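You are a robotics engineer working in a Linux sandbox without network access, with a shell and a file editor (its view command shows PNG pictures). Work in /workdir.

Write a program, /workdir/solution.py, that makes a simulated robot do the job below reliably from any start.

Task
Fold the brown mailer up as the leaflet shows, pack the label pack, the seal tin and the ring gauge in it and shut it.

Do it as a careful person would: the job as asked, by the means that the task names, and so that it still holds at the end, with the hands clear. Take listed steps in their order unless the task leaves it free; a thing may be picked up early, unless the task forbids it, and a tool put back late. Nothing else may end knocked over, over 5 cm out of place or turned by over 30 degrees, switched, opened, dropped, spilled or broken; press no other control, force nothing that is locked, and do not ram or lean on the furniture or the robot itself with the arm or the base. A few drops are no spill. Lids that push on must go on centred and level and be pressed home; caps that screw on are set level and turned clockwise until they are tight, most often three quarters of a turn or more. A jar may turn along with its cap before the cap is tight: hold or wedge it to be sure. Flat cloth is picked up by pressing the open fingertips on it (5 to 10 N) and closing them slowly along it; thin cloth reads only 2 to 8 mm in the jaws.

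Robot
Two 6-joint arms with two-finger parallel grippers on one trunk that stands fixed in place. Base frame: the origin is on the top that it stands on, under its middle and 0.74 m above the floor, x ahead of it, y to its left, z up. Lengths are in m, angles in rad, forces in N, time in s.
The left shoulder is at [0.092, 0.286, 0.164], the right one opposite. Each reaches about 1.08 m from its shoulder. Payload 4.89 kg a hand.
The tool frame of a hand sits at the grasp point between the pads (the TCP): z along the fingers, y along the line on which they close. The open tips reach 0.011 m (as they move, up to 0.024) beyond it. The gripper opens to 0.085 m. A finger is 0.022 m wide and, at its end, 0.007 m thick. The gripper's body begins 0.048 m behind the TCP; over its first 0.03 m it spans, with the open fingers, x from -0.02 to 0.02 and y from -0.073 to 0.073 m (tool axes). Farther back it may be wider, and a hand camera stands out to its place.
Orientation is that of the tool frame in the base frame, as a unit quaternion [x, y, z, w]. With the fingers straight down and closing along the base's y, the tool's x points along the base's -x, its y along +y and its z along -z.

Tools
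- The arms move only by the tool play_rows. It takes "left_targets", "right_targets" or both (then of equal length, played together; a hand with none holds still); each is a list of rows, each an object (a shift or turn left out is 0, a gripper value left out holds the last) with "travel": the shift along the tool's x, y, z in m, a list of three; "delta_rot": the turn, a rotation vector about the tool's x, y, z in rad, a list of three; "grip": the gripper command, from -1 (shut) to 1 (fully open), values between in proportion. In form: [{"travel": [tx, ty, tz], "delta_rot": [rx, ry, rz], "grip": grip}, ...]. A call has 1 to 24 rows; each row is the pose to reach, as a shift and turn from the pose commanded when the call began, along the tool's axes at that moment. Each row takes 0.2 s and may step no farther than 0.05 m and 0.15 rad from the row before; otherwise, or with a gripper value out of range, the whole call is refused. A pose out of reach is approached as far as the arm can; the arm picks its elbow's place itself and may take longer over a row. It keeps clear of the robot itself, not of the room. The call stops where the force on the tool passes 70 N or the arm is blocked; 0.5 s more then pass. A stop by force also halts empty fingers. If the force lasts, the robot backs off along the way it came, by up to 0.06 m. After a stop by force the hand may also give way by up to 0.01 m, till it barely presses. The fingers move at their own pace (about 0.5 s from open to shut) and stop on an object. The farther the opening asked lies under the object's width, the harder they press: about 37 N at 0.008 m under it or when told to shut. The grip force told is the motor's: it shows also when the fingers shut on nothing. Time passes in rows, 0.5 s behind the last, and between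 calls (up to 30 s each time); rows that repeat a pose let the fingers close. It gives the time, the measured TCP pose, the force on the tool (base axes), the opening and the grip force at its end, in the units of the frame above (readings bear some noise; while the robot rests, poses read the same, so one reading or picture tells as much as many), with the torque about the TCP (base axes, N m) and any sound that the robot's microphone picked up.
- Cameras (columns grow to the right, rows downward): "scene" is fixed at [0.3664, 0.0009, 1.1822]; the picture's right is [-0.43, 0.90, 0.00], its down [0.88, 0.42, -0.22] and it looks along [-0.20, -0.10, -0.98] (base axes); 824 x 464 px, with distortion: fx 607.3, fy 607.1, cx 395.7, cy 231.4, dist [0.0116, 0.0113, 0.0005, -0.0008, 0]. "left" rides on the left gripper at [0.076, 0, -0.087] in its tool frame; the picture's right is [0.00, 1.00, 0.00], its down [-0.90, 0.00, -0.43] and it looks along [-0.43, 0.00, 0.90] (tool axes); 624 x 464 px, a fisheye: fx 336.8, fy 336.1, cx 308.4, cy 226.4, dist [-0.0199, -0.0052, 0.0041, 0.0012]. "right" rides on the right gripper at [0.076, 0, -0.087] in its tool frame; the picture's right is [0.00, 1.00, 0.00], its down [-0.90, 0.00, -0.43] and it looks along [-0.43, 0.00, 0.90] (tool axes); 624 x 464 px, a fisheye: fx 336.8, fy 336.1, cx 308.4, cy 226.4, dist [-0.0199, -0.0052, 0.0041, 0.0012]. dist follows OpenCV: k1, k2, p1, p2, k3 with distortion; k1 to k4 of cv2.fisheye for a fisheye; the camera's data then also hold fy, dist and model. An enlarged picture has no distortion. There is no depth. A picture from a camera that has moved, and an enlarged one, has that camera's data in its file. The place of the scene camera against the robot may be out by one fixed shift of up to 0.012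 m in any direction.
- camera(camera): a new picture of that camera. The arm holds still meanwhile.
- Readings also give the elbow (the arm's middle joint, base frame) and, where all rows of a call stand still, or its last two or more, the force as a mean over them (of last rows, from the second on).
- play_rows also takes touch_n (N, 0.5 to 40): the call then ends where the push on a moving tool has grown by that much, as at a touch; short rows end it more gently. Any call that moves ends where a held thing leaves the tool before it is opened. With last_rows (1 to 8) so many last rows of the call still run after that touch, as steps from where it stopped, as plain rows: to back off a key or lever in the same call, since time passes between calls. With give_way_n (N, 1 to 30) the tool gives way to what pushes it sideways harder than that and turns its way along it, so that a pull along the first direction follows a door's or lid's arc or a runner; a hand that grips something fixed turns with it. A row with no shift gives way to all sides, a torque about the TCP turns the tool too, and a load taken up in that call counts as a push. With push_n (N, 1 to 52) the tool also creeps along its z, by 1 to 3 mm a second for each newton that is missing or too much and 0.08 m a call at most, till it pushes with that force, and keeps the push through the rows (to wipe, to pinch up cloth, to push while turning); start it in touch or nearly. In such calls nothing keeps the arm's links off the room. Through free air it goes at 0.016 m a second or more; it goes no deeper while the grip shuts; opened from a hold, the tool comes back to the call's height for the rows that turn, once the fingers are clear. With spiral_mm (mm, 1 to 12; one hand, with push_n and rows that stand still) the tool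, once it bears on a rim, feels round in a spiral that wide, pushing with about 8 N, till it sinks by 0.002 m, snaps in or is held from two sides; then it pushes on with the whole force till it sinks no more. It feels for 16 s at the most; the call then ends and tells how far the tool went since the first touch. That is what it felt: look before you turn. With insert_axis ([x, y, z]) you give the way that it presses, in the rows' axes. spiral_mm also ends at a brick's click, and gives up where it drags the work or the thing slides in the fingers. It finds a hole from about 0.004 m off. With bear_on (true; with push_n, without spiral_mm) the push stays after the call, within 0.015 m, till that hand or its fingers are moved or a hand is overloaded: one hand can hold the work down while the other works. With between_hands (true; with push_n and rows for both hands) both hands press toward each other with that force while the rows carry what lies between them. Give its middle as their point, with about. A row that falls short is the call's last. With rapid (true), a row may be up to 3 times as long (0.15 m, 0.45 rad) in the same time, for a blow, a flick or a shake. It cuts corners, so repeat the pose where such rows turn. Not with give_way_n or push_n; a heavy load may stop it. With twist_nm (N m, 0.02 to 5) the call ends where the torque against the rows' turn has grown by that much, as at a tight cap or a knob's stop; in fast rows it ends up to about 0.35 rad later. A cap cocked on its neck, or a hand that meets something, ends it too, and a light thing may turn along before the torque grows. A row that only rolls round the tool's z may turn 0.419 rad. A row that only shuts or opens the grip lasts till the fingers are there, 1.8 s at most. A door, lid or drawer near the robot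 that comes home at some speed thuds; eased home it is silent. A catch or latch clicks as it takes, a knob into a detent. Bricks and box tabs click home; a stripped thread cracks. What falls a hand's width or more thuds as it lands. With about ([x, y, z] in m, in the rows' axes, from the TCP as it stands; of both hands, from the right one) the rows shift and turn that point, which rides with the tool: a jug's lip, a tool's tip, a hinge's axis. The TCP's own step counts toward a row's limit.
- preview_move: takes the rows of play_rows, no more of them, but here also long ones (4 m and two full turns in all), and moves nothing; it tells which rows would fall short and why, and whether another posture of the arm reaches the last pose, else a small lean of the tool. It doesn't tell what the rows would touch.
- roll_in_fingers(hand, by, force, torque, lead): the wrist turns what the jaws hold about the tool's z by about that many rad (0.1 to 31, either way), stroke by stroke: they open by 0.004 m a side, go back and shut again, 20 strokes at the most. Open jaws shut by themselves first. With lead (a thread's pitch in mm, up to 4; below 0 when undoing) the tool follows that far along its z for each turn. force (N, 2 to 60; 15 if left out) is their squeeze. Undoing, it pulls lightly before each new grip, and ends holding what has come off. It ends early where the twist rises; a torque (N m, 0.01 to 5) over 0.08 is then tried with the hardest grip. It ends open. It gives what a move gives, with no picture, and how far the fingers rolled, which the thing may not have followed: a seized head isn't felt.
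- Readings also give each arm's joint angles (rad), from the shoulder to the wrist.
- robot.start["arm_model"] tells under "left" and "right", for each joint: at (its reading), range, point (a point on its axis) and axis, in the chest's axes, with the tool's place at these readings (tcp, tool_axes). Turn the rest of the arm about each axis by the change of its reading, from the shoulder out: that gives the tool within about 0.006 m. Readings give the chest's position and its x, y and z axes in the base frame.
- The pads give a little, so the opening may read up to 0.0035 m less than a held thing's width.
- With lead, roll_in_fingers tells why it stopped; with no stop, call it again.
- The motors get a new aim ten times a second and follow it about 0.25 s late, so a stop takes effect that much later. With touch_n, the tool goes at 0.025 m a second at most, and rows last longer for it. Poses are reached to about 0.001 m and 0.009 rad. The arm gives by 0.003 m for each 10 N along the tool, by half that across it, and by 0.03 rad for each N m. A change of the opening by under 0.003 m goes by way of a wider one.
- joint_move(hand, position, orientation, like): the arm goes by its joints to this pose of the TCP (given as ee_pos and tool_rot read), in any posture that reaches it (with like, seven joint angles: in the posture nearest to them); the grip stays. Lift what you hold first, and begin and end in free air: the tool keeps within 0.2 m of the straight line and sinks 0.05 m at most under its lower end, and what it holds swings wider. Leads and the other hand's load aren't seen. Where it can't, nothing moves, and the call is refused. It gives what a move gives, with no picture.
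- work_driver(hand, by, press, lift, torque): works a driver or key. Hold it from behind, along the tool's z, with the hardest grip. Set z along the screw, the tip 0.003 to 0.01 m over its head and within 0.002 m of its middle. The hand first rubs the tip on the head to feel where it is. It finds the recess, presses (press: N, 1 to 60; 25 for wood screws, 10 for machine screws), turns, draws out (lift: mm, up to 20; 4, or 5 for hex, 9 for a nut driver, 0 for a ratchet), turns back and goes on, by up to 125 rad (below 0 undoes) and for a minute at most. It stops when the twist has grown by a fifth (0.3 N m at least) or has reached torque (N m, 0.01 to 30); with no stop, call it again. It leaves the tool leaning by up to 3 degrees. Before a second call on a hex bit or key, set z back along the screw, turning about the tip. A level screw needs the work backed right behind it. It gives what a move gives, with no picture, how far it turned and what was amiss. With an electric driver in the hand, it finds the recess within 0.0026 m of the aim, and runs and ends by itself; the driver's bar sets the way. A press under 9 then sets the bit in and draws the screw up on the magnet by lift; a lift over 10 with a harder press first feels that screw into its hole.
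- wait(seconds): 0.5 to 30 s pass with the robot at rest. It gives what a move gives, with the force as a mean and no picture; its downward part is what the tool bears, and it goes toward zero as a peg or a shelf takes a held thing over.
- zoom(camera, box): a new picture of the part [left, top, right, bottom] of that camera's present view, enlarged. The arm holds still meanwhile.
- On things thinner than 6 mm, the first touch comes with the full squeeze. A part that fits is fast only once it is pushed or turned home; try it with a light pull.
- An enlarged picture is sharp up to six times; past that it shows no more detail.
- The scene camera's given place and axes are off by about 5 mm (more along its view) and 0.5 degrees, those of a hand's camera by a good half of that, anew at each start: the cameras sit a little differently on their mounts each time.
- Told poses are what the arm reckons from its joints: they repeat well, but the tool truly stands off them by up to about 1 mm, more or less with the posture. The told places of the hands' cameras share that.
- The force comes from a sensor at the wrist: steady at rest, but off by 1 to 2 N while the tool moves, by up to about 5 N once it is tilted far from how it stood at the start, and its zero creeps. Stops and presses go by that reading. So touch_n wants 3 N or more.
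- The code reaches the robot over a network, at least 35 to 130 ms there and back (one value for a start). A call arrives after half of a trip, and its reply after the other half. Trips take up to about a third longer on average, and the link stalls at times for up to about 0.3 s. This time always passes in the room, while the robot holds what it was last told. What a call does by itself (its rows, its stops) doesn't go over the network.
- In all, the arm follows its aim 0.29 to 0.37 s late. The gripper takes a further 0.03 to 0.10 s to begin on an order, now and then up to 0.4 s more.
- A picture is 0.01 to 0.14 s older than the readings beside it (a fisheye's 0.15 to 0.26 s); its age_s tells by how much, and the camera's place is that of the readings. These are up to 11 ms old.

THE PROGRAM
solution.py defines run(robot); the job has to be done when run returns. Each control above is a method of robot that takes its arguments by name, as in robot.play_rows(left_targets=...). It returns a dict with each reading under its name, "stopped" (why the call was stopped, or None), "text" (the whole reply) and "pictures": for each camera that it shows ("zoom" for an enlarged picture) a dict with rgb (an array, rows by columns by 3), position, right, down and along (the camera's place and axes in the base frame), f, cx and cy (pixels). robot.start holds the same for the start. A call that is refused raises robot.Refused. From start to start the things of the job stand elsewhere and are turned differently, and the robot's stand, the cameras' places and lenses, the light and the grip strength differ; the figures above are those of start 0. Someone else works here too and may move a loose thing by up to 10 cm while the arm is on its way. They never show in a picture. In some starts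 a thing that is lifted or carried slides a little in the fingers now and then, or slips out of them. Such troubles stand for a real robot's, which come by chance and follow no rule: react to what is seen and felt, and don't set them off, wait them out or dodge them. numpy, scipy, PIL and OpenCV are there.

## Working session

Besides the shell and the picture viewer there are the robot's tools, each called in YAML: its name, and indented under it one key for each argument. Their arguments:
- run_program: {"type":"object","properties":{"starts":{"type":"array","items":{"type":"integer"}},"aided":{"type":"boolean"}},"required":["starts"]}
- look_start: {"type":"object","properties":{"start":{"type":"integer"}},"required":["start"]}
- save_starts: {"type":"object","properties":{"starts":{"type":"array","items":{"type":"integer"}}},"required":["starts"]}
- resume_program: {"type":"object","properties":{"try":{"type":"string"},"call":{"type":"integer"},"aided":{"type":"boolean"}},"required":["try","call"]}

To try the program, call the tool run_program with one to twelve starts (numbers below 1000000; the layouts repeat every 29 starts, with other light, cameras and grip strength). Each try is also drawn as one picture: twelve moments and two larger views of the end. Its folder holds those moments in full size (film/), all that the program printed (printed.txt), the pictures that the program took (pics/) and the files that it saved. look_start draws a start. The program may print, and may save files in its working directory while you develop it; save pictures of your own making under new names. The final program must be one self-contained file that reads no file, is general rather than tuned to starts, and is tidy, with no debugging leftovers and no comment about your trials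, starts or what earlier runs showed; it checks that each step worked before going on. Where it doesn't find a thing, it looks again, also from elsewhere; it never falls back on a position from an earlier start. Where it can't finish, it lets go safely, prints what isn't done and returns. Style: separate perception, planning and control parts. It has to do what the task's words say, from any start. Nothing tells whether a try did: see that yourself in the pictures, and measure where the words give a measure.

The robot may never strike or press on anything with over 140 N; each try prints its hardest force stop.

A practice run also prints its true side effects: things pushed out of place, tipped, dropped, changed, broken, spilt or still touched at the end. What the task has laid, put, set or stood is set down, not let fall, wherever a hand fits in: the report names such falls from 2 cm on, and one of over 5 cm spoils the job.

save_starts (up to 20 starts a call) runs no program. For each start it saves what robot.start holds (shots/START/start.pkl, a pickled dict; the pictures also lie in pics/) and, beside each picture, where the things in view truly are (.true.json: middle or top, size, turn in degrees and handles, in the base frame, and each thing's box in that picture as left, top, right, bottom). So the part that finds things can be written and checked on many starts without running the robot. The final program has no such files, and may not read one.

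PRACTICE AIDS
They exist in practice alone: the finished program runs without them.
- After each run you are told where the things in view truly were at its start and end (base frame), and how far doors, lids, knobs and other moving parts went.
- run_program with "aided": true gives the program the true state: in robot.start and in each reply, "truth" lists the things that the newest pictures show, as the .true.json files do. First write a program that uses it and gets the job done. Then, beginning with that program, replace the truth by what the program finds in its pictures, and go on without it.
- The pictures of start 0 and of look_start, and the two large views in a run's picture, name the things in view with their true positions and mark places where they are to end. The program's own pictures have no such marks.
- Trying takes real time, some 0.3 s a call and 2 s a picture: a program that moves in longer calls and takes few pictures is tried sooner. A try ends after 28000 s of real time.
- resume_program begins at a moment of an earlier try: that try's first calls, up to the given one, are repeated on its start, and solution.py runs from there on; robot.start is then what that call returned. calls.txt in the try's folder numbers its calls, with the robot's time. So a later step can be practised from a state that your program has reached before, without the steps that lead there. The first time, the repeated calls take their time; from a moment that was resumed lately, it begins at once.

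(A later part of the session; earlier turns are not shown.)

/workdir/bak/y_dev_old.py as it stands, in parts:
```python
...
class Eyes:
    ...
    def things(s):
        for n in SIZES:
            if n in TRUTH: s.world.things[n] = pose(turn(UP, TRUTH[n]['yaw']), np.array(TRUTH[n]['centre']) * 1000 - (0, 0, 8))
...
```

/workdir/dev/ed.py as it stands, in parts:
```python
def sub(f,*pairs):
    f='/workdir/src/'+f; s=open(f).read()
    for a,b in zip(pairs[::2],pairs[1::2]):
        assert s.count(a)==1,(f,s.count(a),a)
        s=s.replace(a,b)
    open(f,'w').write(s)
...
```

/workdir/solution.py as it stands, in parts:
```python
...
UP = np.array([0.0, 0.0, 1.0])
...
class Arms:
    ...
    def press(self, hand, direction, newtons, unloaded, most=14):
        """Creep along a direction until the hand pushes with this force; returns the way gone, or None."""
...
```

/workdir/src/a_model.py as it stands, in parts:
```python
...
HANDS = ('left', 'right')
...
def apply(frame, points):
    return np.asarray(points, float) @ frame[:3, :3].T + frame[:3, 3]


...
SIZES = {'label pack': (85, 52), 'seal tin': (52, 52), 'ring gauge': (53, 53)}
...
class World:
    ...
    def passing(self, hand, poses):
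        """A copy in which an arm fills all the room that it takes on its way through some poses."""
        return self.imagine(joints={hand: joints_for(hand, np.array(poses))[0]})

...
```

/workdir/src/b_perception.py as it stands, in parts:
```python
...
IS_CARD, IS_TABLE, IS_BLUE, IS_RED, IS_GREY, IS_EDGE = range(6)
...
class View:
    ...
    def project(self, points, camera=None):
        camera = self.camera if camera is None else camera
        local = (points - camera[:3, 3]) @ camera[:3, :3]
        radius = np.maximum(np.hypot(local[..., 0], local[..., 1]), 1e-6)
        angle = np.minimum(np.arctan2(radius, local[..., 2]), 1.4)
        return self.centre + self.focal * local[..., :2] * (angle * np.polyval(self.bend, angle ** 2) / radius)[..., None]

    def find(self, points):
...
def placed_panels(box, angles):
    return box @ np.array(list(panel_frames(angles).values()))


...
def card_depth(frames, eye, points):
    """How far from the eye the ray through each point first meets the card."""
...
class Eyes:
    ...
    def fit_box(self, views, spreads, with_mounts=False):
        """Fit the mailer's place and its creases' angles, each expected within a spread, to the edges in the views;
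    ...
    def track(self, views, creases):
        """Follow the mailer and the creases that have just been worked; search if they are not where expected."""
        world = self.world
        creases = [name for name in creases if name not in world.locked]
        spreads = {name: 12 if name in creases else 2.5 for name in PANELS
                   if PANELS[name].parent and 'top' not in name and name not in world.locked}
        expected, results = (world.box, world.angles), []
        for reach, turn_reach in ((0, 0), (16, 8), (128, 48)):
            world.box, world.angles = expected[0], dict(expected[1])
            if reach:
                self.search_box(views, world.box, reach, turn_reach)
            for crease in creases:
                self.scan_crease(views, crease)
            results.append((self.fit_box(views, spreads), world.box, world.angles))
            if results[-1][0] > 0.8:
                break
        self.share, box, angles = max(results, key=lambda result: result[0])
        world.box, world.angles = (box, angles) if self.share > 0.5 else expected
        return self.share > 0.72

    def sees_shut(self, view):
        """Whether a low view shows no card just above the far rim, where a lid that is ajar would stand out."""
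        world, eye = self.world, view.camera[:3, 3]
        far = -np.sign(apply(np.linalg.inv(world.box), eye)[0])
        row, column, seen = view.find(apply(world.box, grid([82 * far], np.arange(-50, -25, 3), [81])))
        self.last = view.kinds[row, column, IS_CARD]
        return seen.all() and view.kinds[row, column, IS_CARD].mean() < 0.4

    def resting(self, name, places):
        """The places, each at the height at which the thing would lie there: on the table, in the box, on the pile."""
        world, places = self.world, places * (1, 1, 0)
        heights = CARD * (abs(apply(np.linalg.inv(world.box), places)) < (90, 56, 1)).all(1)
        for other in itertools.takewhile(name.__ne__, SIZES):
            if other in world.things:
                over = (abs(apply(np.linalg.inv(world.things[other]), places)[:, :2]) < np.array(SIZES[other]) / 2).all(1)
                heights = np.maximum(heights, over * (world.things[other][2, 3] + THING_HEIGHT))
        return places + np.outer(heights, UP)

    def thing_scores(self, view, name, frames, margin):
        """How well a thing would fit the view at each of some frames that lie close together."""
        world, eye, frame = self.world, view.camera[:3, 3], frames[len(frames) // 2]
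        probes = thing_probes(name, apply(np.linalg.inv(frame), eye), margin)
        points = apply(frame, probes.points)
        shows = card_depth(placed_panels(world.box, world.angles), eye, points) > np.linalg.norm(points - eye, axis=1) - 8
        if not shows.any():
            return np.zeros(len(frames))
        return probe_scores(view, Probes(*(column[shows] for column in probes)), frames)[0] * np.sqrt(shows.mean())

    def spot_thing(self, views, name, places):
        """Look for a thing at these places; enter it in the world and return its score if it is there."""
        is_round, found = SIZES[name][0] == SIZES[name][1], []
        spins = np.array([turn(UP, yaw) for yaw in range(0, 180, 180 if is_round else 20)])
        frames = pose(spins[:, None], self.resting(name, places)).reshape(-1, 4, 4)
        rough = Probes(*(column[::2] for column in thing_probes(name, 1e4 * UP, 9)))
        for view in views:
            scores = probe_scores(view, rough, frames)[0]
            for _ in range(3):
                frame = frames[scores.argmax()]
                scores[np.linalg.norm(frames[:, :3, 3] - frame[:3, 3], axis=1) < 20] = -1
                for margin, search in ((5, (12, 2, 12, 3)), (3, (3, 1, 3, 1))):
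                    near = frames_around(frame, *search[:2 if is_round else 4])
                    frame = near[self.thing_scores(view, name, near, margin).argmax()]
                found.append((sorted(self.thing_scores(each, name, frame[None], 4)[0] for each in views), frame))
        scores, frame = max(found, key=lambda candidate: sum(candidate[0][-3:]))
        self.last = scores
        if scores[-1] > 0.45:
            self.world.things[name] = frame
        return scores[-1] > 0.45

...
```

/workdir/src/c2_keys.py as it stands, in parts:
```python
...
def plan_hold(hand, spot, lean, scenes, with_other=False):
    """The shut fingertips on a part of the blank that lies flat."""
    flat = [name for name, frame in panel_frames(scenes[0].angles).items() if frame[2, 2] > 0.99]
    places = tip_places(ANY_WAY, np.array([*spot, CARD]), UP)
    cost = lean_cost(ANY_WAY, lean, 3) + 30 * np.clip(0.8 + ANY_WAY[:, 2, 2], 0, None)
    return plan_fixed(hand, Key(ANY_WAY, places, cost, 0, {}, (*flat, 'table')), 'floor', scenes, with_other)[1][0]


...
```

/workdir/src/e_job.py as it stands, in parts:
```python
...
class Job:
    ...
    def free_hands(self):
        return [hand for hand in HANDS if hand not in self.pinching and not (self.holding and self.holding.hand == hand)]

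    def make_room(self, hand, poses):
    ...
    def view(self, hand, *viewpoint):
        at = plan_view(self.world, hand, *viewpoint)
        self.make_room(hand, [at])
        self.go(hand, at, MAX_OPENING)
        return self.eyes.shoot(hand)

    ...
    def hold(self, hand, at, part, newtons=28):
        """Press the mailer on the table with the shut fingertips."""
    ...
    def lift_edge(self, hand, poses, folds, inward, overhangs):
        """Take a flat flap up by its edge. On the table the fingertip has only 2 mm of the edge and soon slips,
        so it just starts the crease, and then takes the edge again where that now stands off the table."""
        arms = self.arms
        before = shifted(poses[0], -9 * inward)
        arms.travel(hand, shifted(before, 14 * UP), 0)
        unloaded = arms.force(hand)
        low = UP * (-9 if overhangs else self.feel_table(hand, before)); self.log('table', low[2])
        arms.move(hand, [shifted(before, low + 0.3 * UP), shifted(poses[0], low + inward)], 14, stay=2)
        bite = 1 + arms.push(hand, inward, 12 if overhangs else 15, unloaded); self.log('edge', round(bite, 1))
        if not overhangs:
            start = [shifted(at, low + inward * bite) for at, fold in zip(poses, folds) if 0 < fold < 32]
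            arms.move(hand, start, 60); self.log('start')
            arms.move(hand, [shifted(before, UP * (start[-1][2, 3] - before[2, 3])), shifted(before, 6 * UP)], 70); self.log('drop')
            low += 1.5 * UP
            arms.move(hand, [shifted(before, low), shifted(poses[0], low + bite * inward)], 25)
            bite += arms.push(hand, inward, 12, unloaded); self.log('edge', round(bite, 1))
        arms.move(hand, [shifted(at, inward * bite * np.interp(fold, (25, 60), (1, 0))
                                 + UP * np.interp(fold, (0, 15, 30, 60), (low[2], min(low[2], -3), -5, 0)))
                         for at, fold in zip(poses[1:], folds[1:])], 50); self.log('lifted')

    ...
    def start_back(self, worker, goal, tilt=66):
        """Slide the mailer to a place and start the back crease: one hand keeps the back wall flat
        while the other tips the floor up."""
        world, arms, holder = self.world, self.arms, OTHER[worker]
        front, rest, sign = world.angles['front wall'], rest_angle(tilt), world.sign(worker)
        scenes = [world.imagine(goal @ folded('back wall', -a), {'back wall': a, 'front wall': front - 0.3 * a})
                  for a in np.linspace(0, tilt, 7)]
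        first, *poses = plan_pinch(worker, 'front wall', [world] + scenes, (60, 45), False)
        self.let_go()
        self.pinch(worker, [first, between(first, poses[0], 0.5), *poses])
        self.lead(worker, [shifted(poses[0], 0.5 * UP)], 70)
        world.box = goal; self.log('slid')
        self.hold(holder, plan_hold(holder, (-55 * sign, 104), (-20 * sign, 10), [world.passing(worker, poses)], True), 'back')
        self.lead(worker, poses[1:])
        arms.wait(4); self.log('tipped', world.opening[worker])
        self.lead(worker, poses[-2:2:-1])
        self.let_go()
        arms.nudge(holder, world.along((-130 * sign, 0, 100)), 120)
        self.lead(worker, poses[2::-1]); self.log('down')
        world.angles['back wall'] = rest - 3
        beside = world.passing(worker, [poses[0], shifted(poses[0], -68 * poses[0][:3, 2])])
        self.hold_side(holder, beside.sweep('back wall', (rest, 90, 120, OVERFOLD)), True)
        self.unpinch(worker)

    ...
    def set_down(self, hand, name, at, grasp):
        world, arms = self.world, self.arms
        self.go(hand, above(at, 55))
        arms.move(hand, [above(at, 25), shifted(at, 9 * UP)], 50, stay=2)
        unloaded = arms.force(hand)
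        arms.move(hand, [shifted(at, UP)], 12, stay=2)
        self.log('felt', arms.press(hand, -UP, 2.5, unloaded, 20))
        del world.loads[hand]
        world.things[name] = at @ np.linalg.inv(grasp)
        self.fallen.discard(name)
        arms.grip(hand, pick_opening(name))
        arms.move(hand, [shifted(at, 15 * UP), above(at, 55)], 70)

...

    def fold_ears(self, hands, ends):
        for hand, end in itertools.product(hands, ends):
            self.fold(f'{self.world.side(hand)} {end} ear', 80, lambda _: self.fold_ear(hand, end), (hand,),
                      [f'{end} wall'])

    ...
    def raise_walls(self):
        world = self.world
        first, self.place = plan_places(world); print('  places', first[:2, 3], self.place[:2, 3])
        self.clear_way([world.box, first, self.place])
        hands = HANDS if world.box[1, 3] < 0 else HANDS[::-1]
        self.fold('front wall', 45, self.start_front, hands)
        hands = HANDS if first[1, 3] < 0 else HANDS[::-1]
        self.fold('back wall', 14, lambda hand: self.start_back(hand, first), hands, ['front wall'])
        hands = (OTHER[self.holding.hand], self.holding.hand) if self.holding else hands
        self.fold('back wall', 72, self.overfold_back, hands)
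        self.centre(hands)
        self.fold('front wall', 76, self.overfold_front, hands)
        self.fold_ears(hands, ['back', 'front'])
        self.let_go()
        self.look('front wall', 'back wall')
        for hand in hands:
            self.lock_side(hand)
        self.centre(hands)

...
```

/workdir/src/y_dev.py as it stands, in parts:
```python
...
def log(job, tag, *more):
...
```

```bash
cd /workdir; cat src/y_dev.py; cat dev/feas2.py; cat dev/fake.py; cat dev/B dev/FA dev/R dev/P
```

```text
# ---- dev layer ----
import pickle, base64, time
np.set_printoptions(precision=1, suppress=True, linewidth=200)
LAYOUTS = {0: (198, -28, 347), 1: (286, 8, 397), 2: (193, 69, 397), 3: (247, 50, 346), 4: (317, 65, 397), 5: (254, 73, 399), 6: (318, -11, 397), 7: (269, -115, 446), 8: (172, 20, 396), 9: (288, -131, 395), 10: (171, -48, 347), 11: (299, 96, 397), 12: (260, -38, 397), 13: (287, -54, 397), 14: (146, 78, 700), 15: (229, 24, 348), 16: (331, -148, 446), 17: (215, 23, 397), 18: (241, 39, 397), 19: (160, 14, 397), 20: (70, -179, 247), 21: (278, -13, 397), 22: (194, -115, 348), 23: (194, 63, 444), 24: (171, 260, 347), 25: (251, -17, 397), 26: (212, -58, 448), 27: (238, -62, 347), 28: (214, -100, 397)}
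TRUTH, SEEN_AT, RECORDS, VIEWS = {}, {}, [], []
MODE = 'own'
class Spy:
    def __init__(s, robot): s.r = robot; s.n = 0; s.seen = []; s.start = s.see(robot.start); s.Refused = robot.Refused
    def see(s, r):
        t = r.get('truth')
        if t:
            s.seen = []
            for th in (t['things'] if isinstance(t, dict) else t): TRUTH[th['name']] = th; SEEN_AT[th['name']] = s.n; s.seen.append(th['name'])
        return r
    def __getattr__(s, name):
        def call(**k):
            s.n += 1; r = s.see(getattr(s.r, name)(**k))
            x = [l for l in r['text'].split('\n') if not l.startswith(('left_', 'right_', 'time', 'chest', 'taken', 'left joints allow', 'right joints allow', 'pictures', 'stops so far'))]
            if any(x) and not globals().get('FAKE') and name not in ('zoom', 'camera'): print('  #', s.n, name, ' | '.join(x)[:200])
            return r
        return call
def short(n): return ''.join(w[0] for w in n.split()) if n != 'lid' else 'lid'
def true_angles(): return {n: TRUTH['brown mailer ' + n]['now'] for n in PANELS if 'brown mailer ' + n in TRUTH and 'now' in TRUTH['brown mailer ' + n]}
def true_box():
    m = TRUTH['brown mailer']; c = np.array(m['centre']) * 1000; yaw = m['yaw']
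    frames = panel_frames(true_angles()); a, b = [], []
    for n in ('left outer wall', 'right outer wall', 'front wall', 'back wall'):
        t = TRUTH.get('brown mailer ' + n)
        if t and SEEN_AT['brown mailer ' + n] == SEEN_AT['brown mailer']: a.append(PANELS[n].out[:2] * PANELS[n].hinge); b.append(np.array(t['pivot'][:2]) * 1000 - c[:2])
    if a and not m['tilt']:
        z = sum(complex(*q) * complex(*p).conjugate() for p, q in zip(a, b)); fine = np.degrees(np.angle(z))
        yaw += np.clip((fine - yaw + 180) % 360 - 180, -0.5, 0.5)
    return flat_pose(c[0], c[1], yaw)
def true_thing(n): return pose(turn(UP, TRUTH[n]['yaw']), np.array(TRUTH[n]['centre']) * 1000 - (0, 0, 8))
def belief(w): return copy.deepcopy({k: getattr(w, k) for k in ('box', 'angles', 'locked', 'table_edge', 'things', 'loads', 'joints', 'opening')})
class TruthEyes:
    def __init__(s, robot, arms, world): s.robot, s.arms, s.world = robot, arms, world
    def shoot(s, hand):
        if not globals().get('FAKE'): s.arms.wait(0.5)
        s.arms.note(s.robot.camera(camera=hand)); return dict(hand=hand)
    def find_table_edge(s, views):
        c = np.array(TRUTH['brown mailer']['centre'][:2]) * 1000
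        s.world.table_edge = min(LAYOUTS.values(), key=lambda l: np.hypot(*(c - l[:2])))[2]
    def find_mailer(s, views): s.world.box = true_box(); return True
    def calibrate(s, views): s.world.box = true_box(); return True
    def find_things(s, views, names):
        for n in names:
            if n in TRUTH and not (globals().get('FAKE') and n in s.__dict__.setdefault('had', set())): s.world.things[n] = true_thing(n)
            s.__dict__.setdefault('had', set()).add(n)
    def sees_shut(s, view): return True
    def locate(s, view, name):
        if not globals().get('FAKE'): s.world.things[name] = true_thing(name)
        return True
    def track(s, views, creases):
        if not globals().get('FAKE'): s.world.box = true_box(); s.world.angles.update(true_angles())
        elif 'ear' in STEP[0] or 'front wall' in STEP[0] and s.world.angles['back wall'] > 50: s.world.angles.update({'back wall': 71, 'front wall': 81})
        return True
def recorded(cls):
    class Recorded(cls):
        def shoot(s, hand):
            view = cls.shoot(s, hand)
            if not globals().get('FAKE'):
                p = dict(s.arms.reading['pictures'][hand]); p['png'] = cv2.imencode('.png', p.pop('rgb'))[1]
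                (view.__dict__ if hasattr(view, '__dict__') else view)['id'] = len(VIEWS); VIEWS.append((None, dict(hand=hand, picture=p, call=s.robot.n, time=s.arms.reading['time'], tool=s.arms.pose(hand), belief=belief(s.world), truth=copy.deepcopy(TRUTH), seen_at=dict(SEEN_AT), box=true_box() if 'brown mailer' in TRUTH else None)))
            return view
    def wrap(name):
        def call(s, views, *more):
            ids = [getattr(v, 'id', -1) for v in (views if isinstance(views, list) else [views])]
            before = belief(s.world); t = time.process_time(); result = getattr(cls, name)(s, views, *more)
            RECORDS.append(dict(name=name, views=ids, args=more, before=before, after=belief(s.world), result=result, step=STEP[0]))
            if cls is not TruthEyes and 'brown mailer' in TRUTH: report(s, s.world, name, more, result, time.process_time() - t)
            return result
        return call
    for name in ('find_table_edge', 'find_mailer', 'calibrate', 'find_things', 'locate', 'track', 'sees_shut'): setattr(Recorded, name, wrap(name))
    return Recorded
def report(eyes, w, name, args, result, cpu):
    out = []
    if name in ('find_mailer', 'calibrate', 'track') and w.box is not None:
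        d = np.linalg.inv(true_box()) @ w.box; out += [d[:2, 3], round(yaw_of(d), 1), '%.2f' % getattr(eyes, 'share', 0)]
        for n in (args[0] if args else ()): out.append('%s %.0f/%.0f' % (short(n), w.angles[n], true_angles().get(n, np.nan)))
    if name == 'sees_shut': out += [result, eyes.last]
    if name == 'find_table_edge': out.append(round(w.table_edge))
    for n in (args[0] if name == 'find_things' else args if name == 'locate' else ()):
        if n in w.things and n in TRUTH and result is not False: d = np.linalg.inv(true_thing(n)) @ w.things[n]; out += [short(n), d[:3, 3], round((yaw_of(d) + 90) % 180 - 90) if n == 'label pack' else '']
        else: out += [short(n), 'not found']
    print('  see', name, *out, *(['cpu %.0f' % cpu] if cpu > 3 else []))
LAST = {}
def log(job, tag, *more):
    a = job.arms; B = job.world.box
    if globals().get('FAKE'): return
    ch = {short(n): round(v) for n, v in true_angles().items() if abs(v - LAST.get(n, 0)) > 1.5}
    LAST.update({n: v for n, v in true_angles().items() if short(n) in ch})
    F = [np.round(B[:3, :3].T @ a.force(h)).astype(int).tolist() for h in HANDS]; box = ()
    if 'brown mailer' in TRUTH:
        m = TRUTH['brown mailer']; off = apply(np.linalg.inv(B), np.array(m['centre']) * 1000)
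        if np.abs(off - (0, 0, 2)).max() > 1.6 or m['tilt'] or abs(m['yaw'] - yaw_of(B)) > 1: box = 'box', np.round(off).astype(int), round(m['yaw'] - yaw_of(B)), m['tilt']
    print(f"{a.robot.n} {a.reading['time']:.0f}s {tag}", *[round(m, 1) if isinstance(m, float) else m for m in more], 'F', *[str(f).replace(' ', '') for f in F], ' '.join(f'{k}={v}' for k, v in ch.items()), *box)
Job.log = log
STEP, STATES, BRIEF = [''], [], []
def job_state(job):
    a = job.arms
    return copy.deepcopy(dict(world=belief(job.world), aim=a.aim, asked=a.asked, call=a.robot.n, truth=TRUTH, seen_at=SEEN_AT, job={k: tuple(v) if isinstance(v, Hold) else v for k, v in job.__dict__.items() if k not in ('world', 'arms', 'eyes', 'look', 'let_go')},
                              eyes={k: v for k, v in job.eyes.__dict__.items() if k not in ('world', 'arms', 'robot')}))
def restore(job, s):
    job.world.__dict__.update(s['world']); job.arms.aim, job.arms.asked, job.arms.robot.n = s['aim'], s['asked'], s['call']
    job.__dict__.update(s['job']); job.holding = job.holding and Hold(*job.holding); job.eyes.__dict__.update(s['eyes'])
    for k, v in s['truth'].items(): TRUTH.setdefault(k, v); SEEN_AT.setdefault(k, -1)
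    if globals().get('FAKE'):
        for h in HANDS: job.arms.robot.r.put(h, s['aim'][h]); job.arms.robot.r.state[h + '_grip_width'] = s['asked'][h] / 1000
_achieve, _survey = Job.achieve, Job.survey
def survey(job):
    if not globals().get('STATE'): return _survey(job)
    job.past = pickle.loads(base64.b64decode(STATE)); past = job.past; restore(job, past[0]); job.past = past
    job.look = job.let_go = lambda *a: None
def achieve(job, what, is_done, step, hands, creases=(), **kw):
    past = job.__dict__.pop('past', None)
    if past:
        STATES.append(past.pop(0))
        if past: restore(job, past[0]); job.past = past; return
        restore(job, STATES.pop()); del job.look, job.let_go; job.arms.note(job.arms.robot.start if not globals().get('FAKE') else job.arms.robot.r.state)
    if globals().get('STOP') and what.startswith(STOP): raise Failed('dev stop')
    STATES.append(job_state(job)); STEP[0] = what; tries = []
    print('==', len(STATES) - 1, what, job.arms.robot.n)
    try: _achieve(job, what, is_done, lambda h: (tries.append(h), step(h)), hands, creases, **kw)
    finally:
        job.log('after')
        if len(tries) != 1: BRIEF.append(f'{len(STATES) - 1}:{short(what)}x{len(tries)}')
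        save()
def save():
    try:
        a, b = pickle.dumps(STATES), dict(views=[v for _, v in VIEWS], records=RECORDS)
        if not globals().get('FAKE'): open('states.pkl', 'wb').write(a); pickle.dump(b, open('seen.pkl', 'wb'))
        else: pickle.dumps(b)
    except Exception as e: print('SAVE', repr(e))
Job.survey, Job.achieve = survey, achieve
_run = run
def run(robot):
    global Eyes
    Eyes = recorded(TruthEyes if MODE == 'truth' or globals().get('FAKE') else Eyes); spy = Spy(robot)
    try: _run(spy)
    finally:
        save()
        if not globals().get('FAKE') and not globals().get('STATE'): print(' ' * 1900); import resource; print('MB', resource.getrusage(resource.RUSAGE_SELF).ru_maxrss // 1024, 'cpu', round(time.process_time()))
        print('BRIEF', *BRIEF, 'last', len(STATES) - 1, STEP[0])
def why(world, hand, joints, opening, angles, touching, with_other=True):
    p = arm_points(hand, joints); starts, ends, radii = mine = arm_capsules(p); i, j = OWN_PAIRS
    own = (segment_gaps(starts[:, i], ends[:, i], starts[:, j], ends[:, j]) - radii[i] - radii[j]).min(1)
    theirs = arm_capsules(arm_points(OTHER[hand], world.joints[OTHER[hand]]))
    c = {'own': own - 44, 'mast': (capsule_gap(mine, MAST) - 10) / 2}
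    if with_other: c['other'] = (capsule_gap(mine, theirs) - 20) / 2
    global panel_frames
    keep, things, edge = panel_frames, world.things, world.table_edge
    frames = keep(angles)
    try:
        panel_frames = lambda a: {}; world.things = {}; c['table'] = room_slack(world, hand, p, opening, angles, touching); world.table_edge = -1e9
        for n, t in things.items(): world.things = {n: t}; c[n] = room_slack(world, hand, p, opening, angles, touching)
        world.things = {}
        for n in frames: panel_frames = lambda a: {n: frames[n]}; c[short(n)] = room_slack(world, hand, p, opening, angles, touching)
    finally: panel_frames, world.things, world.table_edge = keep, things, edge
    return c
def tell(world, T):
    R = world.box[:3, :3].T @ T[:3, :3]; z = -R[:, 2]; t = np.degrees(np.arccos(z[2])); d = z[:2] / max(1e-6, np.hypot(*z[:2])) * t
    x = turn((-d[1], d[0], 0), -1) @ R[:, 0]
    return '(%d,%d|%d)' % (round(d[0]), round(d[1]), round(np.degrees(np.arctan2(x[1], x[0]))))
_plan_stroke = plan_stroke
def plan_stroke(world, hand, keys, with_other=True, sway=()):
    try: c, poses = _plan_stroke(world, hand, keys, with_other, sway)
    except Failed as e:
        if globals().get('WHY'):
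            key = keys[int(str(e).split('pose ')[1].split()[0]) - 1]; T = world.box @ pose(key.rotations, key.places); q, room = joints_for(hand, T); ok = (room > 0.04) & (key.cost < 50)
            print('  why', e, key.angles, 'reachable', ok.sum())
            if ok.any():
                c = why(world, hand, q[ok], key.opening, {**world.angles, **key.angles}, key.touching, with_other); m = np.min(list(c.values()), 0)
                for i in np.argsort(-m)[:3]: print('    ', tell(world, T[ok][i]), {k: round(float(v[i]), 1) for k, v in c.items() if v[i] < 3})
        raise
    if globals().get('WHY'): print('  plan', hand, round(c, 1), ' '.join(k for k, _ in itertools.groupby(tell(world, T) for T in poses)))
    return c, poses
_plan_travel = plan_travel
def plan_travel(world, hand, goal, opening):
    try: return _plan_travel(world, hand, goal, opening)
    except Failed:
        for n, q in (('from', world.joints[hand][None]), ('to', joints_for(hand, goal)[0])):
            print('  travel', n, np.round(np.degrees(q[0])), apply(np.linalg.inv(world.box) @ tool_poses(hand, q)[0], (0, 0, 24)), {k: round(float(v[0]), 1) for k, v in why(world, hand, q, opening, world.angles, ()).items() if v[0] < 8})
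        raise
_plan_fixed = plan_fixed
def plan_fixed(hand, key, panel, scenes, with_other=True):
    try: c, poses = _plan_fixed(hand, key, panel, scenes, with_other)
    except Failed as e:
        if globals().get('WHY'):
            on = np.linalg.inv(panel_frames(scenes[0].angles)[panel]) @ pose(key.rotations, key.places)
            for n, sc in enumerate(scenes):
                T = sc.frame(panel) @ on; q, room = joints_for(hand, T); ok = (room > 0.04) & (key.cost < 50)
                if not ok.any(): print('  scene', n, 'unreachable'); continue
                w = why(sc.imagine(joints={OTHER[hand]: np.atleast_2d(sc.joints[OTHER[hand]])[-1]}), hand, q[ok], key.opening, sc.angles, key.touching, with_other); m = np.min(list(w.values()), 0); i = m.argmax()
                print('  scene', n, (m > 0).sum(), tell(sc, T[ok][i]), {k: round(float(v[i]), 1) for k, v in w.items() if v[i] < 3})
        raise
    if globals().get('WHY'): print('  fixed', hand, panel, round(c, 1), tell(scenes[0], poses[0]), np.round(apply(np.linalg.inv(scenes[0].box) @ poses[0], (0, 0, 24))))
    return c, poses
"""which steps can be planned with the box at a pose (no travel planning)"""
from st import *
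import time
g['WHY']=False
def fresh(edge=247):
    job=state('047_start89',1); w=job.world; w.things={}; w.table_edge=edge; job.holding=None; job.pinching=set()
    a=job.arms; F=a.robot.r
    def put(h,T,o=None):
        F.put(h,T); 
        if o is not None: F.state[h+'_grip_width']=o/1000; a.asked[h]=o
        a.aim[h]=T; a.note(dict(F.state))
    a.travel=lambda h,T,o=None: put(h,T,o)
    def move(h,stops,speed=0,stay=0):
        s=stops[-1]; put(h,*(s if isinstance(s,tuple) else (s,)))
    a.move=move; a.grip=lambda h,o: put(h,a.aim[h],o); a.wait=lambda s:None
    job.check_pinch=lambda h:None; job.look=lambda *a:None; job.drive_home=lambda h:job.unpinch(h); job.feel_table=lambda *a:0.0
    def withdraw(h): put(h,swung_aside(h)[3],85)
    job.withdraw=withdraw; job.make_room=lambda *a:None; job.put=put
    return job
ears={f'{s} {e} ear':92 for s in SIDES for e in ('front','back')}
def wall(s): return {f'{s} outer wall':90,f'{s} wall top':81,f'{s} inner wall':99}
up={'front wall':88,'back wall':89,**ears}; done={**up,**wall('left'),**wall('right')}; wings={**done,'left lid wing':92,'right lid wing':92}
def pack(job,h):
    w=job.world; ok=0
    for layer,n in enumerate(SIZES):
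        t=w.box @ pose([turn(UP, 90), turn(UP, 270)], (0, 3, CARD + layer * 16))
        ok+=any(np.isfinite(sum(pose_costs(w,h,above(t@grasp_pose(n,lean,flip,0),r),65,('table','floor',*SIZES)) for r in (0,25,55))).any() for lean in range(0,41,10) for flip in (0,180))
    if ok<3: raise Failed('pack')
STEPS={
 'sf':(lambda j,h:{},lambda j,h:j.start_front(h)),
 'sb':(lambda j,h:{'front wall':64},lambda j,h:j.start_back(h,j.world.box)),
 'ob':(lambda j,h:{'front wall':64,'back wall':27},lambda j,h:j.overfold_back(h)),
 'of':(lambda j,h:{'front wall':64,'back wall':80},lambda j,h:j.overfold_front(h)),
 'be':(lambda j,h:{'front wall':84,'back wall':78},lambda j,h:j.fold_ear(h,'back')),
 'fe':(lambda j,h:{'front wall':84,'back wall':74,j.world.side(h)+' back ear':92},lambda j,h:j.fold_ear(h,'front')),
 'ss':(lambda j,h:{**up,'front wall':80,'back wall':73},lambda j,h:j.start_side(h)),
 'ro':(lambda j,h:{**up,'back wall':75,j.world.side(h)+' outer wall':26},lambda j,h:j.roll_side(h)),
 'pk':(lambda j,h:done,pack),
 'wi':(lambda j,h:done,lambda j,h:j.fold_wing(h)),
 'tu':(lambda j,h:wings,lambda j,h:j.fold_tuck(h)),
 'sh':(lambda j,h:{**wings,'tuck flap':60},lambda j,h:j.shut(h))}
def attempt(job,box,step,h,flip=1):
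    w=job.world; w.box=job.place=box; job.holding=None; job.pinching=set()
    w.sign=lambda hand:flip*World.sign(w,hand)
    w.angles={**dict.fromkeys(PANELS,0.0)}; w.angles.update(STEPS[step][0](job,h))
    for k in HANDS: job.withdraw(k)
    try: STEPS[step][1](job,h); return None
    except Failed as e: return str(e)
def line(job,x,y,yaw,steps=STEPS,flip=1):
    out=[]
    for s in steps:
        r=[attempt(job,flat_pose(x,y,yaw),s,h,flip) for h in HANDS]
        out.append(s+':'+('L' if r[0] is None else '-')+('R' if r[1] is None else '-'))
    return ' '.join(out)
if __name__=='__main__':
    job=fresh(float(sys.argv[1]))
    for a in sys.argv[2:]:
        p=[float(v) for v in a.split(',')]; t=time.time(); print(a.ljust(14),line(job,*p[:3],flip=p[3] if len(p)>3 else 1),round(time.time()-t),flush=True)
"""kinematic stand-in for the robot, to try the planning offline"""
import pickle, json, time, sys
def load_solution():
    g={}; exec(compile(open(__import__('os').environ.get('SOL','/workdir/solution.py')).read(),'solution.py','exec'),g); return g
class Fake:
    class Refused(Exception): pass
    def __init__(s,g,start,box=None):
        import numpy as np
        s.g=g; s.np=np; d=pickle.load(open(f'/workdir/shots/{start}/start.pkl','rb')); T={}
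        sys.path.insert(0,'/workdir/dev'); import layouts; T=layouts.truth(start)
        T={k:v for k,v in T.items() if not k.startswith('brown mailer ')}
        if box: T['brown mailer'].update(centre=[box[0]/1000,box[1]/1000,.002],yaw=box[2])
        d['truth']=list(T.values()); s.start=d; s.state={k:v for k,v in d.items() if k!='pictures'}; s.state['text']=''; s.state['stopped']=None
        s.cmd={h:g['pose'](g['Rotation'].from_quat(d[h+'_tool_rot']).as_matrix(),1000*np.array(d[h+'_ee_pos'])) for h in g['HANDS']}
        s.trace=[]
        g['Arms'].press=lambda *a,**k:0.0
    def pinch(s,h):
        import inspect
        names=[f.function for f in inspect.stack(0)]
        if 'drive_home' in names and 'unpinch' not in names: s.state['text']='click click'
        return ('pinch' in names or 'lead' in names or 'start_back' in names) and 'travel' not in names
    def put(s,h,T):
        g=s.g; s.cmd[h]=T; q,room=g['joints_for'](h,T)
        if room[0]<0: print('   FAKE: out of range',h,q)
        s.state.update({h+'_ee_pos':(T[:3,3]/1000).tolist(),h+'_tool_rot':g['Rotation'].from_matrix(T[:3,:3]).as_quat().tolist(),h+'_joint angles':s.np.insert(q[0],2,0).tolist()})
    def play_rows(s,**k):
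        s.state['text']=''
        g=s.g; np=s.np
        for h in g['HANDS']:
            rows=k.get(h+'_targets')
            if rows:
                C=s.cmd[h]; prev=C
                for r in rows:
                    T=C@g['pose'](g['Rotation'].from_rotvec(r['delta_rot']).as_matrix(),1000*np.array(r['travel']))
                    d,a=g['apart'](prev,T); assert d<50 and a<0.15,(d,a); prev=T
                s.put(h,T); w=(rows[-1]['grip']+1)/2*0.085; was=s.state[h+'_grip_width']; s.state[h+'_grip_width']=0.052 if w==0 and (was==0.052 or 0.0645<was<0.0665 and T[2,3]<75) else (0.0095 if s.state.update() or s.pinch(h) and s.state["text"] else 0.003) if w==0 and s.pinch(h) else w; s.state['time']+=0.2*len(rows)+0.7
        return dict(s.state)
    def joint_move(s,hand,position,orientation,like=None):
        s.put(hand,s.g['pose'](s.g['Rotation'].from_quat(orientation).as_matrix(),1000*s.np.array(position))); return dict(s.state)
    def wait(s,seconds): s.state['text']=''; s.state['time']+=seconds; return dict(s.state)
    def zoom(s,**k): return dict(s.state)
    def camera(s,**k): return dict(s.state,pictures=s.start['pictures'])
if __name__=='__main__':
    g=load_solution(); t=time.time()
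    box=[float(v) for v in sys.argv[2].split(',')] if len(sys.argv)>2 else None
    import os; g['FAKE']=True; g['WHY']=bool(os.environ.get('WHY'))
    F=Fake(g,int(sys.argv[1]),box); g['run'](F); import resource; print('MB',resource.getrusage(resource.RUSAGE_SELF).ru_maxrss//1024,'cpu',round(time.time()-t,1),'sim',round(F.state['time']))
#!/bin/bash
# B [extra files]: dev build (with logging layer)
cd /workdir; P=""; [ -f src/b_perception.py ] && P=src/b_perception.py
cat src/a_model.py $P src/c_plan.py src/c2_keys.py src/d_control.py src/e_job.py src/z_run.py src/y_dev.py "$@" > solution.py; python3 -m py_compile solution.py
#!/bin/bash
# offline run over layouts
cd /workdir; export OMP_NUM_THREADS=1; mkdir -p /tmp/fa; cp solution.py /tmp/fa/sol.py
echo ${@:-$(seq 0 28)} | tr ' ' '\n' | xargs -P2 -I{} sh -c 'SOL=/tmp/fa/sol.py /usr/bin/env python3 dev/fake.py {} > /tmp/fa/{}.txt 2>&1'
for s in ${@:-$(seq 0 28)}; do echo "$s: $(grep -v -E '^(==|The mailer is)' /tmp/fa/$s.txt | uniq | tail -7 | cut -c1-170 | tr '\n' '|' | sed 's/Not done[^|]*//')"; done
#!/bin/bash
# R try N [tail] : build with the saved states up to step N of that try
cd /workdir; dev/B $3; f=$(find runs/$1* -name "states.pkl" | head -1)
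python3 -c "
import pickle,base64;d=pickle.load(open('$f','rb'))[:$2+1];print('call',d[-1]['call']);open('solution.py','a').write('STATE = %r\n'%base64.b64encode(pickle.dumps(d)).decode())"
#!/bin/bash
PYTHONPATH=$PYTHONPATH:/workdir/dev OMP_NUM_THREADS=1 python3 "$@"
```

```bash
cd /workdir; ls shots/14 shots/20; ls pics | grep -E "^(14|20)" | head; ls runs | tail -30; cat dev/layouts.py; dev/P dev/layouts.py 2>&1 | head -40
```

```text
shots/14:
pics
start.pkl

shots/20:
pics
start.pkl
044_start34
044_start35
044_start41
044_start42
044_start44
044_start46
044_start47
044_start51
044_start56
044_start58
044_start61
044_start82
045_start14
046_start20
047_start103
047_start106
047_start110
047_start111
047_start113
047_start115
047_start88
047_start89
047_start91
047_start94
047_start96
047_start97
048_start7
049_start88
049_start91
049_start97
import json, numpy as np
EDGE={0: 347, 1: 397, 2: 397, 3: 346, 4: 397, 5: 399, 6: 397, 7: 446, 8: 396, 9: 395, 10: 347, 11: 397, 12: 397, 13: 397, 14: 700, 15: 348, 16: 446, 17: 397, 18: 397, 19: 397, 20: 247, 21: 397, 22: 348, 23: 444, 24: 347, 25: 397, 26: 448, 27: 347, 28: 397}
def truth(s):
    T={}
    import glob
    for k in [s]+[q for q in (45,74,103) if q%29==s]:
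        for c in('scene','left','right'):
            for t in json.load(open(f'/workdir/shots/{k}/pics/000_{c}.true.json'))['things']: T.setdefault(t['name'],t)
    import pickle
    for f in glob.glob(f'/workdir/runs/*_start*/seen.pkl') if len([n for n in ('label pack','seal tin','ring gauge') if n in T])<3 else []:
        if int(f.split('start')[1].split('/')[0])%29==s%29 and f.split('runs/')[1][:3] not in ('039','040','041'):
            for v in pickle.load(open(f,'rb'))['views'][:10]:
                for n,t in v['truth'].items(): T.setdefault(n,t)
    return T
```

```bash
cd /workdir; cat dev/ed.py; cat > /tmp/e.py <<'EOF'
from ed import *
sub('src/e_job.py',"        self.log('felt', arms.press(hand, -UP, 2.5, unloaded, 20))\n","        arms.press(hand, -UP, 2.5, unloaded, 20); self.log('felt')\n",
"; print('  places', first[:2, 3], self.place[:2, 3])","; self.log('places', first[:2, 3], self.place[:2, 3])",
"def fold_ears(self, hands, ends):\n        for hand, end in itertools.product(hands, ends):","def fold_ears(self, hands):\n        for hand, end in itertools.product(hands, ('back', 'front')):",
"self.fold_ears(hands, ['back', 'front'])","self.fold_ears(hands)")
sub('src/b_perception.py',"        self.last = view.kinds[row, column, IS_CARD]\n","","        self.last = scores\n","",
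"""        self.share, box, angles = max(results, key=lambda result: result[0])
        world.box, world.angles = (box, angles) if self.share > 0.5 else expected
        return self.share > 0.72""","""        share, box, angles = max(results, key=lambda result: result[0])
        world.box, world.angles = (box, angles) if share > 0.5 else expected
        return share > 0.72""")
sub('src/y_dev.py',"out += [result, eyes.last]","out += [result]","    def wrap(name):","""        def fit_box(s, *a):
            s.share = cls.fit_box(s, *a); return s.share
    def wrap(name):""")
EOF
dev/P /tmp/e.py
cat > dev/Z <<'EOF'
#!/usr/bin/env python3
"""final build: no dev layer, no log calls"""
import re, py_compile
text=''.join(open(f'/workdir/src/{n}.py').read() for n in 'a_model b_perception c_plan c2_keys d_control e_job z_run'.split())
text=re.sub(r'(?m)^ *self\.log\(.*\n','',text); text=re.sub(r'(?m); self\.log\(.*$','',text)
assert 'self.log' not in text
open('/workdir/solution.py','w').write(text); py_compile.compile('/workdir/solution.py')
for i,l in enumerate(text.split('\n')):
    if len(l)>120: print(i+1,len(l),l.strip()[:70])
print(len(text.split('\n')),'lines')
EOF
chmod +x dev/Z; dev/Z; dev/B; time dev/FA
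```

```text
def sub(f,*pairs):
    f='/workdir/src/'+f; s=open(f).read()
    for a,b in zip(pairs[::2],pairs[1::2]):
        assert s.count(a)==1,(f,s.count(a),a)
        s=s.replace(a,b)
    open(f,'w').write(s)
def cut(f,a,b,new):
    f='/workdir/src/'+f; s=open(f).read(); i=s.index(a); j=s.index(b,i) if b else len(s); open(f,'w').write(s[:i]+new+s[j:])
425 122 return self.centre + self.focal * local[..., :2] * (angle * np.polyval
730 122 over = (abs(apply(np.linalg.inv(world.things[other]), places)[:, :2]) 
739 122 shows = card_depth(placed_panels(world.box, world.angles), eye, points
1434 121 return [hand for hand in HANDS if hand not in self.pinching and not (s
1713 127 self.hold(holder, plan_hold(holder, (-55 * sign, 104), (-20 * sign, 10
2076 lines
0:   places [353.   0.] [322.   0.]|BRIEF 13:stmx0 last 20 shutting the lid|MB 167 cpu 34.9 sim 764|
1:   places [353.   0.] [342.   0.]|BRIEF 3:stmx0 13:stmx0 last 20 shutting the lid|MB 168 cpu 30.2 sim 727|
2:   places [353.   0.] [342.   0.]|BRIEF 4:stmx0 14:stmx0 last 21 shutting the lid|MB 167 cpu 29.9 sim 751|
3:   places [353.   0.] [321.   0.]|BRIEF 14:stmx0 last 21 shutting the lid|MB 170 cpu 39.0 sim 769|
4:   places [353.   0.] [342.   0.]|packing the label pack: the label pack is nowhere to be seen|Giving up: packing the label pack did not work. |BRIEF 3:stmx0 13:stmx0 14:ptlpx6 last 14 packing the label pack|MB 166 cpu 28.0 sim 718|
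5:   places [353. -40.] [344. -40.]|BRIEF 3:stmx0 13:stmx0 last 20 shutting the lid|MB 167 cpu 30.7 sim 726|
6:   places [353.   0.] [342.   0.]|BRIEF 3:stmx0 13:stmx0 last 20 shutting the lid|MB 166 cpu 28.8 sim 705|
7:   places [370. -40.] [370. -40.]|BRIEF 3:stmx0 13:stmx0 last 20 shutting the lid|MB 166 cpu 34.0 sim 724|
8:   places [353.   0.] [341.   0.]|BRIEF 4:stmx0 14:stmx0 last 21 shutting the lid|MB 166 cpu 32.0 sim 748|
9:   places [353.   0.] [340.   0.]|BRIEF 4:stmx0 14:stmx0 last 21 shutting the lid|MB 167 cpu 32.1 sim 790|
10:   places [353.   0.] [322.   0.]|  travel from [ -8.   1. 108.  64.  50.  33.] [158.9 -79.3 248.6] {}|  travel to [68. 65. 27. 77. 88.  6.] [-380.2   95.8   49.3] {'table': 2.5, 'label pack': 2.5, 'ring gauge': 2.5, 'seal tin': 2.5, 'f': 2.5, 'fw': 2.5, 'bw': 2.5, 'lid': |  travel from [ -8.   1. 108.  64.  50.  33.] [158.9 -79.3 248.6] {}|  travel to [68. 65. 27. 77. 88.  6.] [-380.2   95.8   49.3] {'table': -3.1, 'label pack': -3.1, 'ring gauge': -3.1, 'seal tin': -3.1, 'f': -3.1, 'fw': -3.1, 'bw': -3.1, |BRIEF 14:stmx0 last 21 shutting the lid|MB 166 cpu 46.4 sim 782|
11:   places [353.   0.] [342.   0.]|BRIEF 3:stmx0 13:stmx0 last 20 shutting the lid|MB 166 cpu 30.1 sim 719|
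12:   places [353.   0.] [342.   0.]|BRIEF 3:stmx0 13:stmx0 last 20 shutting the lid|MB 165 cpu 30.9 sim 721|
13:   places [353.   0.] [342.   0.]|BRIEF 3:stmx0 13:stmx0 last 20 shutting the lid|MB 167 cpu 31.2 sim 720|
14: folding the back wall: the right hand has no room at the front wall|folding the back wall: the left hand has no room at the front wall|folding the back wall: the right hand has no room at the front wall|folding the back wall: the left hand has no room at the front wall|Giving up: folding the back wall did not work. |BRIEF 1:ftfwx2 2:ftbwx4 last 2 folding the back wall|MB 152 cpu 3.6 sim 101|
15:   places [353.   0.] [323.   0.]|BRIEF 13:stmx0 14:ptlpx2 last 20 shutting the lid|MB 167 cpu 39.7 sim 782|
16:   places [370.   0.] [370.   0.]|BRIEF 5:stmx0 15:stmx0 last 22 shutting the lid|MB 168 cpu 43.5 sim 775|
17:   places [353.   0.] [342.   0.]|BRIEF 4:stmx0 14:stmx0 last 21 shutting the lid|MB 166 cpu 28.8 sim 749|
18:   places [353. -40.] [342. -40.]|  travel from [-12.   5. 104.  61.  53.  29.] [-158.9  -90.3  248.6] {}|  travel to [  67.   61.   34.   82.   83. -153.] [419.6 117.7  49.3] {}|  travel from [-12.   5. 104.  61.  53.  29.] [-158.9  -90.3  248.6] {}|  travel to [  67.   61.   34.   82.   83. -153.] [419.6 117.7  49.3] {}|BRIEF 3:stmx0 13:stmx0 last 20 shutting the lid|MB 165 cpu 42.2 sim 749|
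19:   places [353.   0.] [342.   0.]|BRIEF 3:stmx0 13:stmx0 last 20 shutting the lid|MB 168 cpu 27.4 sim 746|
20: Giving up: the table has no room for the mailer. |BRIEF last -1 |MB 107 cpu 0.9 sim 36|
21:   places [353.   0.] [342.   0.]|BRIEF 3:stmx0 13:stmx0 last 20 shutting the lid|MB 166 cpu 27.6 sim 712|
22:   places [353. -20.] [323. -20.]|BRIEF 13:stmx0 last 20 shutting the lid|MB 167 cpu 38.9 sim 785|
23:   places [370.  40.] [370.  40.]|BRIEF 4:stmx0 14:stmx0 last 21 shutting the lid|MB 169 cpu 30.6 sim 737|
24:   places [353. -20.] [322. -20.]|BRIEF 14:stmx0 last 21 shutting the lid|MB 170 cpu 31.8 sim 808|
25:   places [353.   0.] [342.   0.]|BRIEF 3:stmx0 13:stmx0 last 20 shutting the lid|MB 166 cpu 27.4 sim 739|
26:   places [370.   0.] [370.   0.]|BRIEF 4:stmx0 14:stmx0 last 21 shutting the lid|MB 167 cpu 32.4 sim 749|
27:   places [353.   0.] [322.   0.]|BRIEF 14:stmx0 last 21 shutting the lid|MB 165 cpu 35.2 sim 764|
28:   places [353.   0.] [342.   0.]|BRIEF 3:stmx0 13:stmx0 last 20 shutting the lid|MB 168 cpu 29.3 sim 727|Traceback (most recent call last):
  File "/tmp/e.py", line 2, in <module>
    sub('src/e_job.py',"        self.log('felt', arms.press(hand, -UP, 2.5, unloaded, 20))\n","        arms.press(hand, -UP, 2.5, unloaded, 20); self.log('felt')\n",
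    ~~~^^^^^^^^^^^^^^^^^^^^^^^^^^^^^^^^^^^^^^^^^^^^^^^^^^^^^^^^^^^^^^^^^^^^^^^^^^^^^^^^^^^^^^^^^^^^^^^^^^^^^^^^^^^^^^^^^^^^^^^^^^^^^^^^^^^^^^^^^^^^^^^^^^^^^^^^^^^^^^
    "; print('  places', first[:2, 3], self.place[:2, 3])","; self.log('places', first[:2, 3], self.place[:2, 3])",
    ^^^^^^^^^^^^^^^^^^^^^^^^^^^^^^^^^^^^^^^^^^^^^^^^^^^^^^^^^^^^^^^^^^^^^^^^^^^^^^^^^^^^^^^^^^^^^^^^^^^^^^^^^^^^^^^
    "def fold_ears(self, hands, ends):\n        for hand, end in itertools.product(hands, ends):","def fold_ears(self, hands):\n        for hand, end in itertools.product(hands, ('back', 'front')):",
    ^^^^^^^^^^^^^^^^^^^^^^^^^^^^^^^^^^^^^^^^^^^^^^^^^^^^^^^^^^^^^^^^^^^^^^^^^^^^^^^^^^^^^^^^^^^^^^^^^^^^^^^^^^^^^^^^^^^^^^^^^^^^^^^^^^^^^^^^^^^^^^^^^^^^^^^^^^^^^^^^^^^^^^^^^^^^^^^^^^^^^^^^^^^^^^^^^^^
    "self.fold_ears(hands, ['back', 'front'])","self.fold_ears(hands)")
    ^^^^^^^^^^^^^^^^^^^^^^^^^^^^^^^^^^^^^^^^^^^^^^^^^^^^^^^^^^^^^^^^^^^
  File "/workdir/dev/ed.py", line 2, in sub
    f='/workdir/src/'+f; s=open(f).read()
                           ~~~~^^^
FileNotFoundError: [Errno 2] No such file or directory: '/workdir/src/src/e_job.py'

real	7m45.421s
user	14m56.244s
sys	0m8.100s
```

```bash
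cd /workdir; sed -i "s#sub('src/#sub('#" /tmp/e.py; dev/P /tmp/e.py; cat > /tmp/e.py <<'EOF'
from ed import *
sub('b_perception.py',"""        return self.centre + self.focal * local[..., :2] * (angle * np.polyval(self.bend, angle ** 2) / radius)[..., None]
""","""        scale = angle * np.polyval(self.bend, angle ** 2) / radius
        return self.centre + self.focal * local[..., :2] * scale[..., None]
""","""                over = (abs(apply(np.linalg.inv(world.things[other]), places)[:, :2]) < np.array(SIZES[other]) / 2).all(1)
""","""                over = (2 * abs(apply(np.linalg.inv(world.things[other]), places)[:, :2]) < SIZES[other]).all(1)
""","""        shows = card_depth(placed_panels(world.box, world.angles), eye, points) > np.linalg.norm(points - eye, axis=1) - 8
""","""        card = card_depth(placed_panels(world.box, world.angles), eye, points)
        shows = card > np.linalg.norm(points - eye, axis=1) - 8
""")
sub('e_job.py',"""        return [hand for hand in HANDS if hand not in self.pinching and not (self.holding and self.holding.hand == hand)]
""","""        busy = self.pinching | ({self.holding.hand} if self.holding else set())
        return [hand for hand in HANDS if hand not in busy]
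""","""        self.hold(holder, plan_hold(holder, (-55 * sign, 104), (-20 * sign, 10), [world.passing(worker, poses)], True), 'back')
""","""        at = plan_hold(holder, (-55 * sign, 104), (-20 * sign, 10), [world.passing(worker, poses)], True)
        self.hold(holder, at, 'back')
""")
EOF
dev/P /tmp/e.py; dev/Z; tail -12 /tmp/fa/4.txt | cut -c1-200; grep -n -B3 -A6 "travel" /tmp/fa/10.txt | cut -c1-220 | head -40;  grep -n -B3 -A3 "travel" /tmp/fa/18.txt | cut -c1-220 | head -40
```

```text
2079 lines
== 12 locking the right outer wall 153
== 13 sliding the mailer 173
== 14 packing the label pack 173
packing the label pack: the label pack is nowhere to be seen
packing the label pack: the label pack is nowhere to be seen
packing the label pack: the label pack is nowhere to be seen
packing the label pack: the label pack is nowhere to be seen
packing the label pack: the label pack is nowhere to be seen
packing the label pack: the label pack is nowhere to be seen
Giving up: packing the label pack did not work. Not done: pack the label pack; pack the seal tin; pack the ring gauge; shut the mailer
BRIEF 3:stmx0 13:stmx0 14:ptlpx6 last 14 packing the label pack
MB 166 cpu 28.0 sim 718
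15-== 13 locking the right outer wall 186
16-== 14 sliding the mailer 207
17-== 15 packing the label pack 207
18:  travel from [ -8.   1. 108.  64.  50.  33.] [158.9 -79.3 248.6] {}
19:  travel to [68. 65. 27. 77. 88.  6.] [-380.2   95.8   49.3] {'table': 2.5, 'label pack': 2.5, 'ring gauge': 2.5, 'seal tin': 2.5, 'f': 2.5, 'fw': 2.5, 'bw': 2.5, 'lid': 2.5, 'tf': 2.5, 'lfe': 2.5, 'lbe': 2.5, 'llw': 
20:  travel from [ -8.   1. 108.  64.  50.  33.] [158.9 -79.3 248.6] {}
21:  travel to [68. 65. 27. 77. 88.  6.] [-380.2   95.8   49.3] {'table': -3.1, 'label pack': -3.1, 'ring gauge': -3.1, 'seal tin': -3.1, 'f': -3.1, 'fw': -3.1, 'bw': -3.1, 'lid': -3.1, 'tf': -3.1, 'lfe': -3.1, 'lbe': -3
22-== 16 packing the seal tin 224
23-== 17 packing the ring gauge 238
24-== 18 folding the right lid wing 254
25-== 19 folding the left lid wing 269
26-== 20 folding the tuck flap 284
27-== 21 shutting the lid 303
15-== 13 sliding the mailer 179
16-== 14 packing the label pack 179
17-== 15 packing the seal tin 197
18:  travel from [-12.   5. 104.  61.  53.  29.] [-158.9  -90.3  248.6] {}
19:  travel to [  67.   61.   34.   82.   83. -153.] [419.6 117.7  49.3] {}
20:  travel from [-12.   5. 104.  61.  53.  29.] [-158.9  -90.3  248.6] {}
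21:  travel to [  67.   61.   34.   82.   83. -153.] [419.6 117.7  49.3] {}
22-== 16 packing the ring gauge 215
23-== 17 folding the right lid wing 231
24-== 18 folding the left lid wing 246
```

```bash
cd /workdir; dev/Z; cp -r src bak/src_050; cp solution.py bak/solution_050.py
```

```text
2079 lines
```

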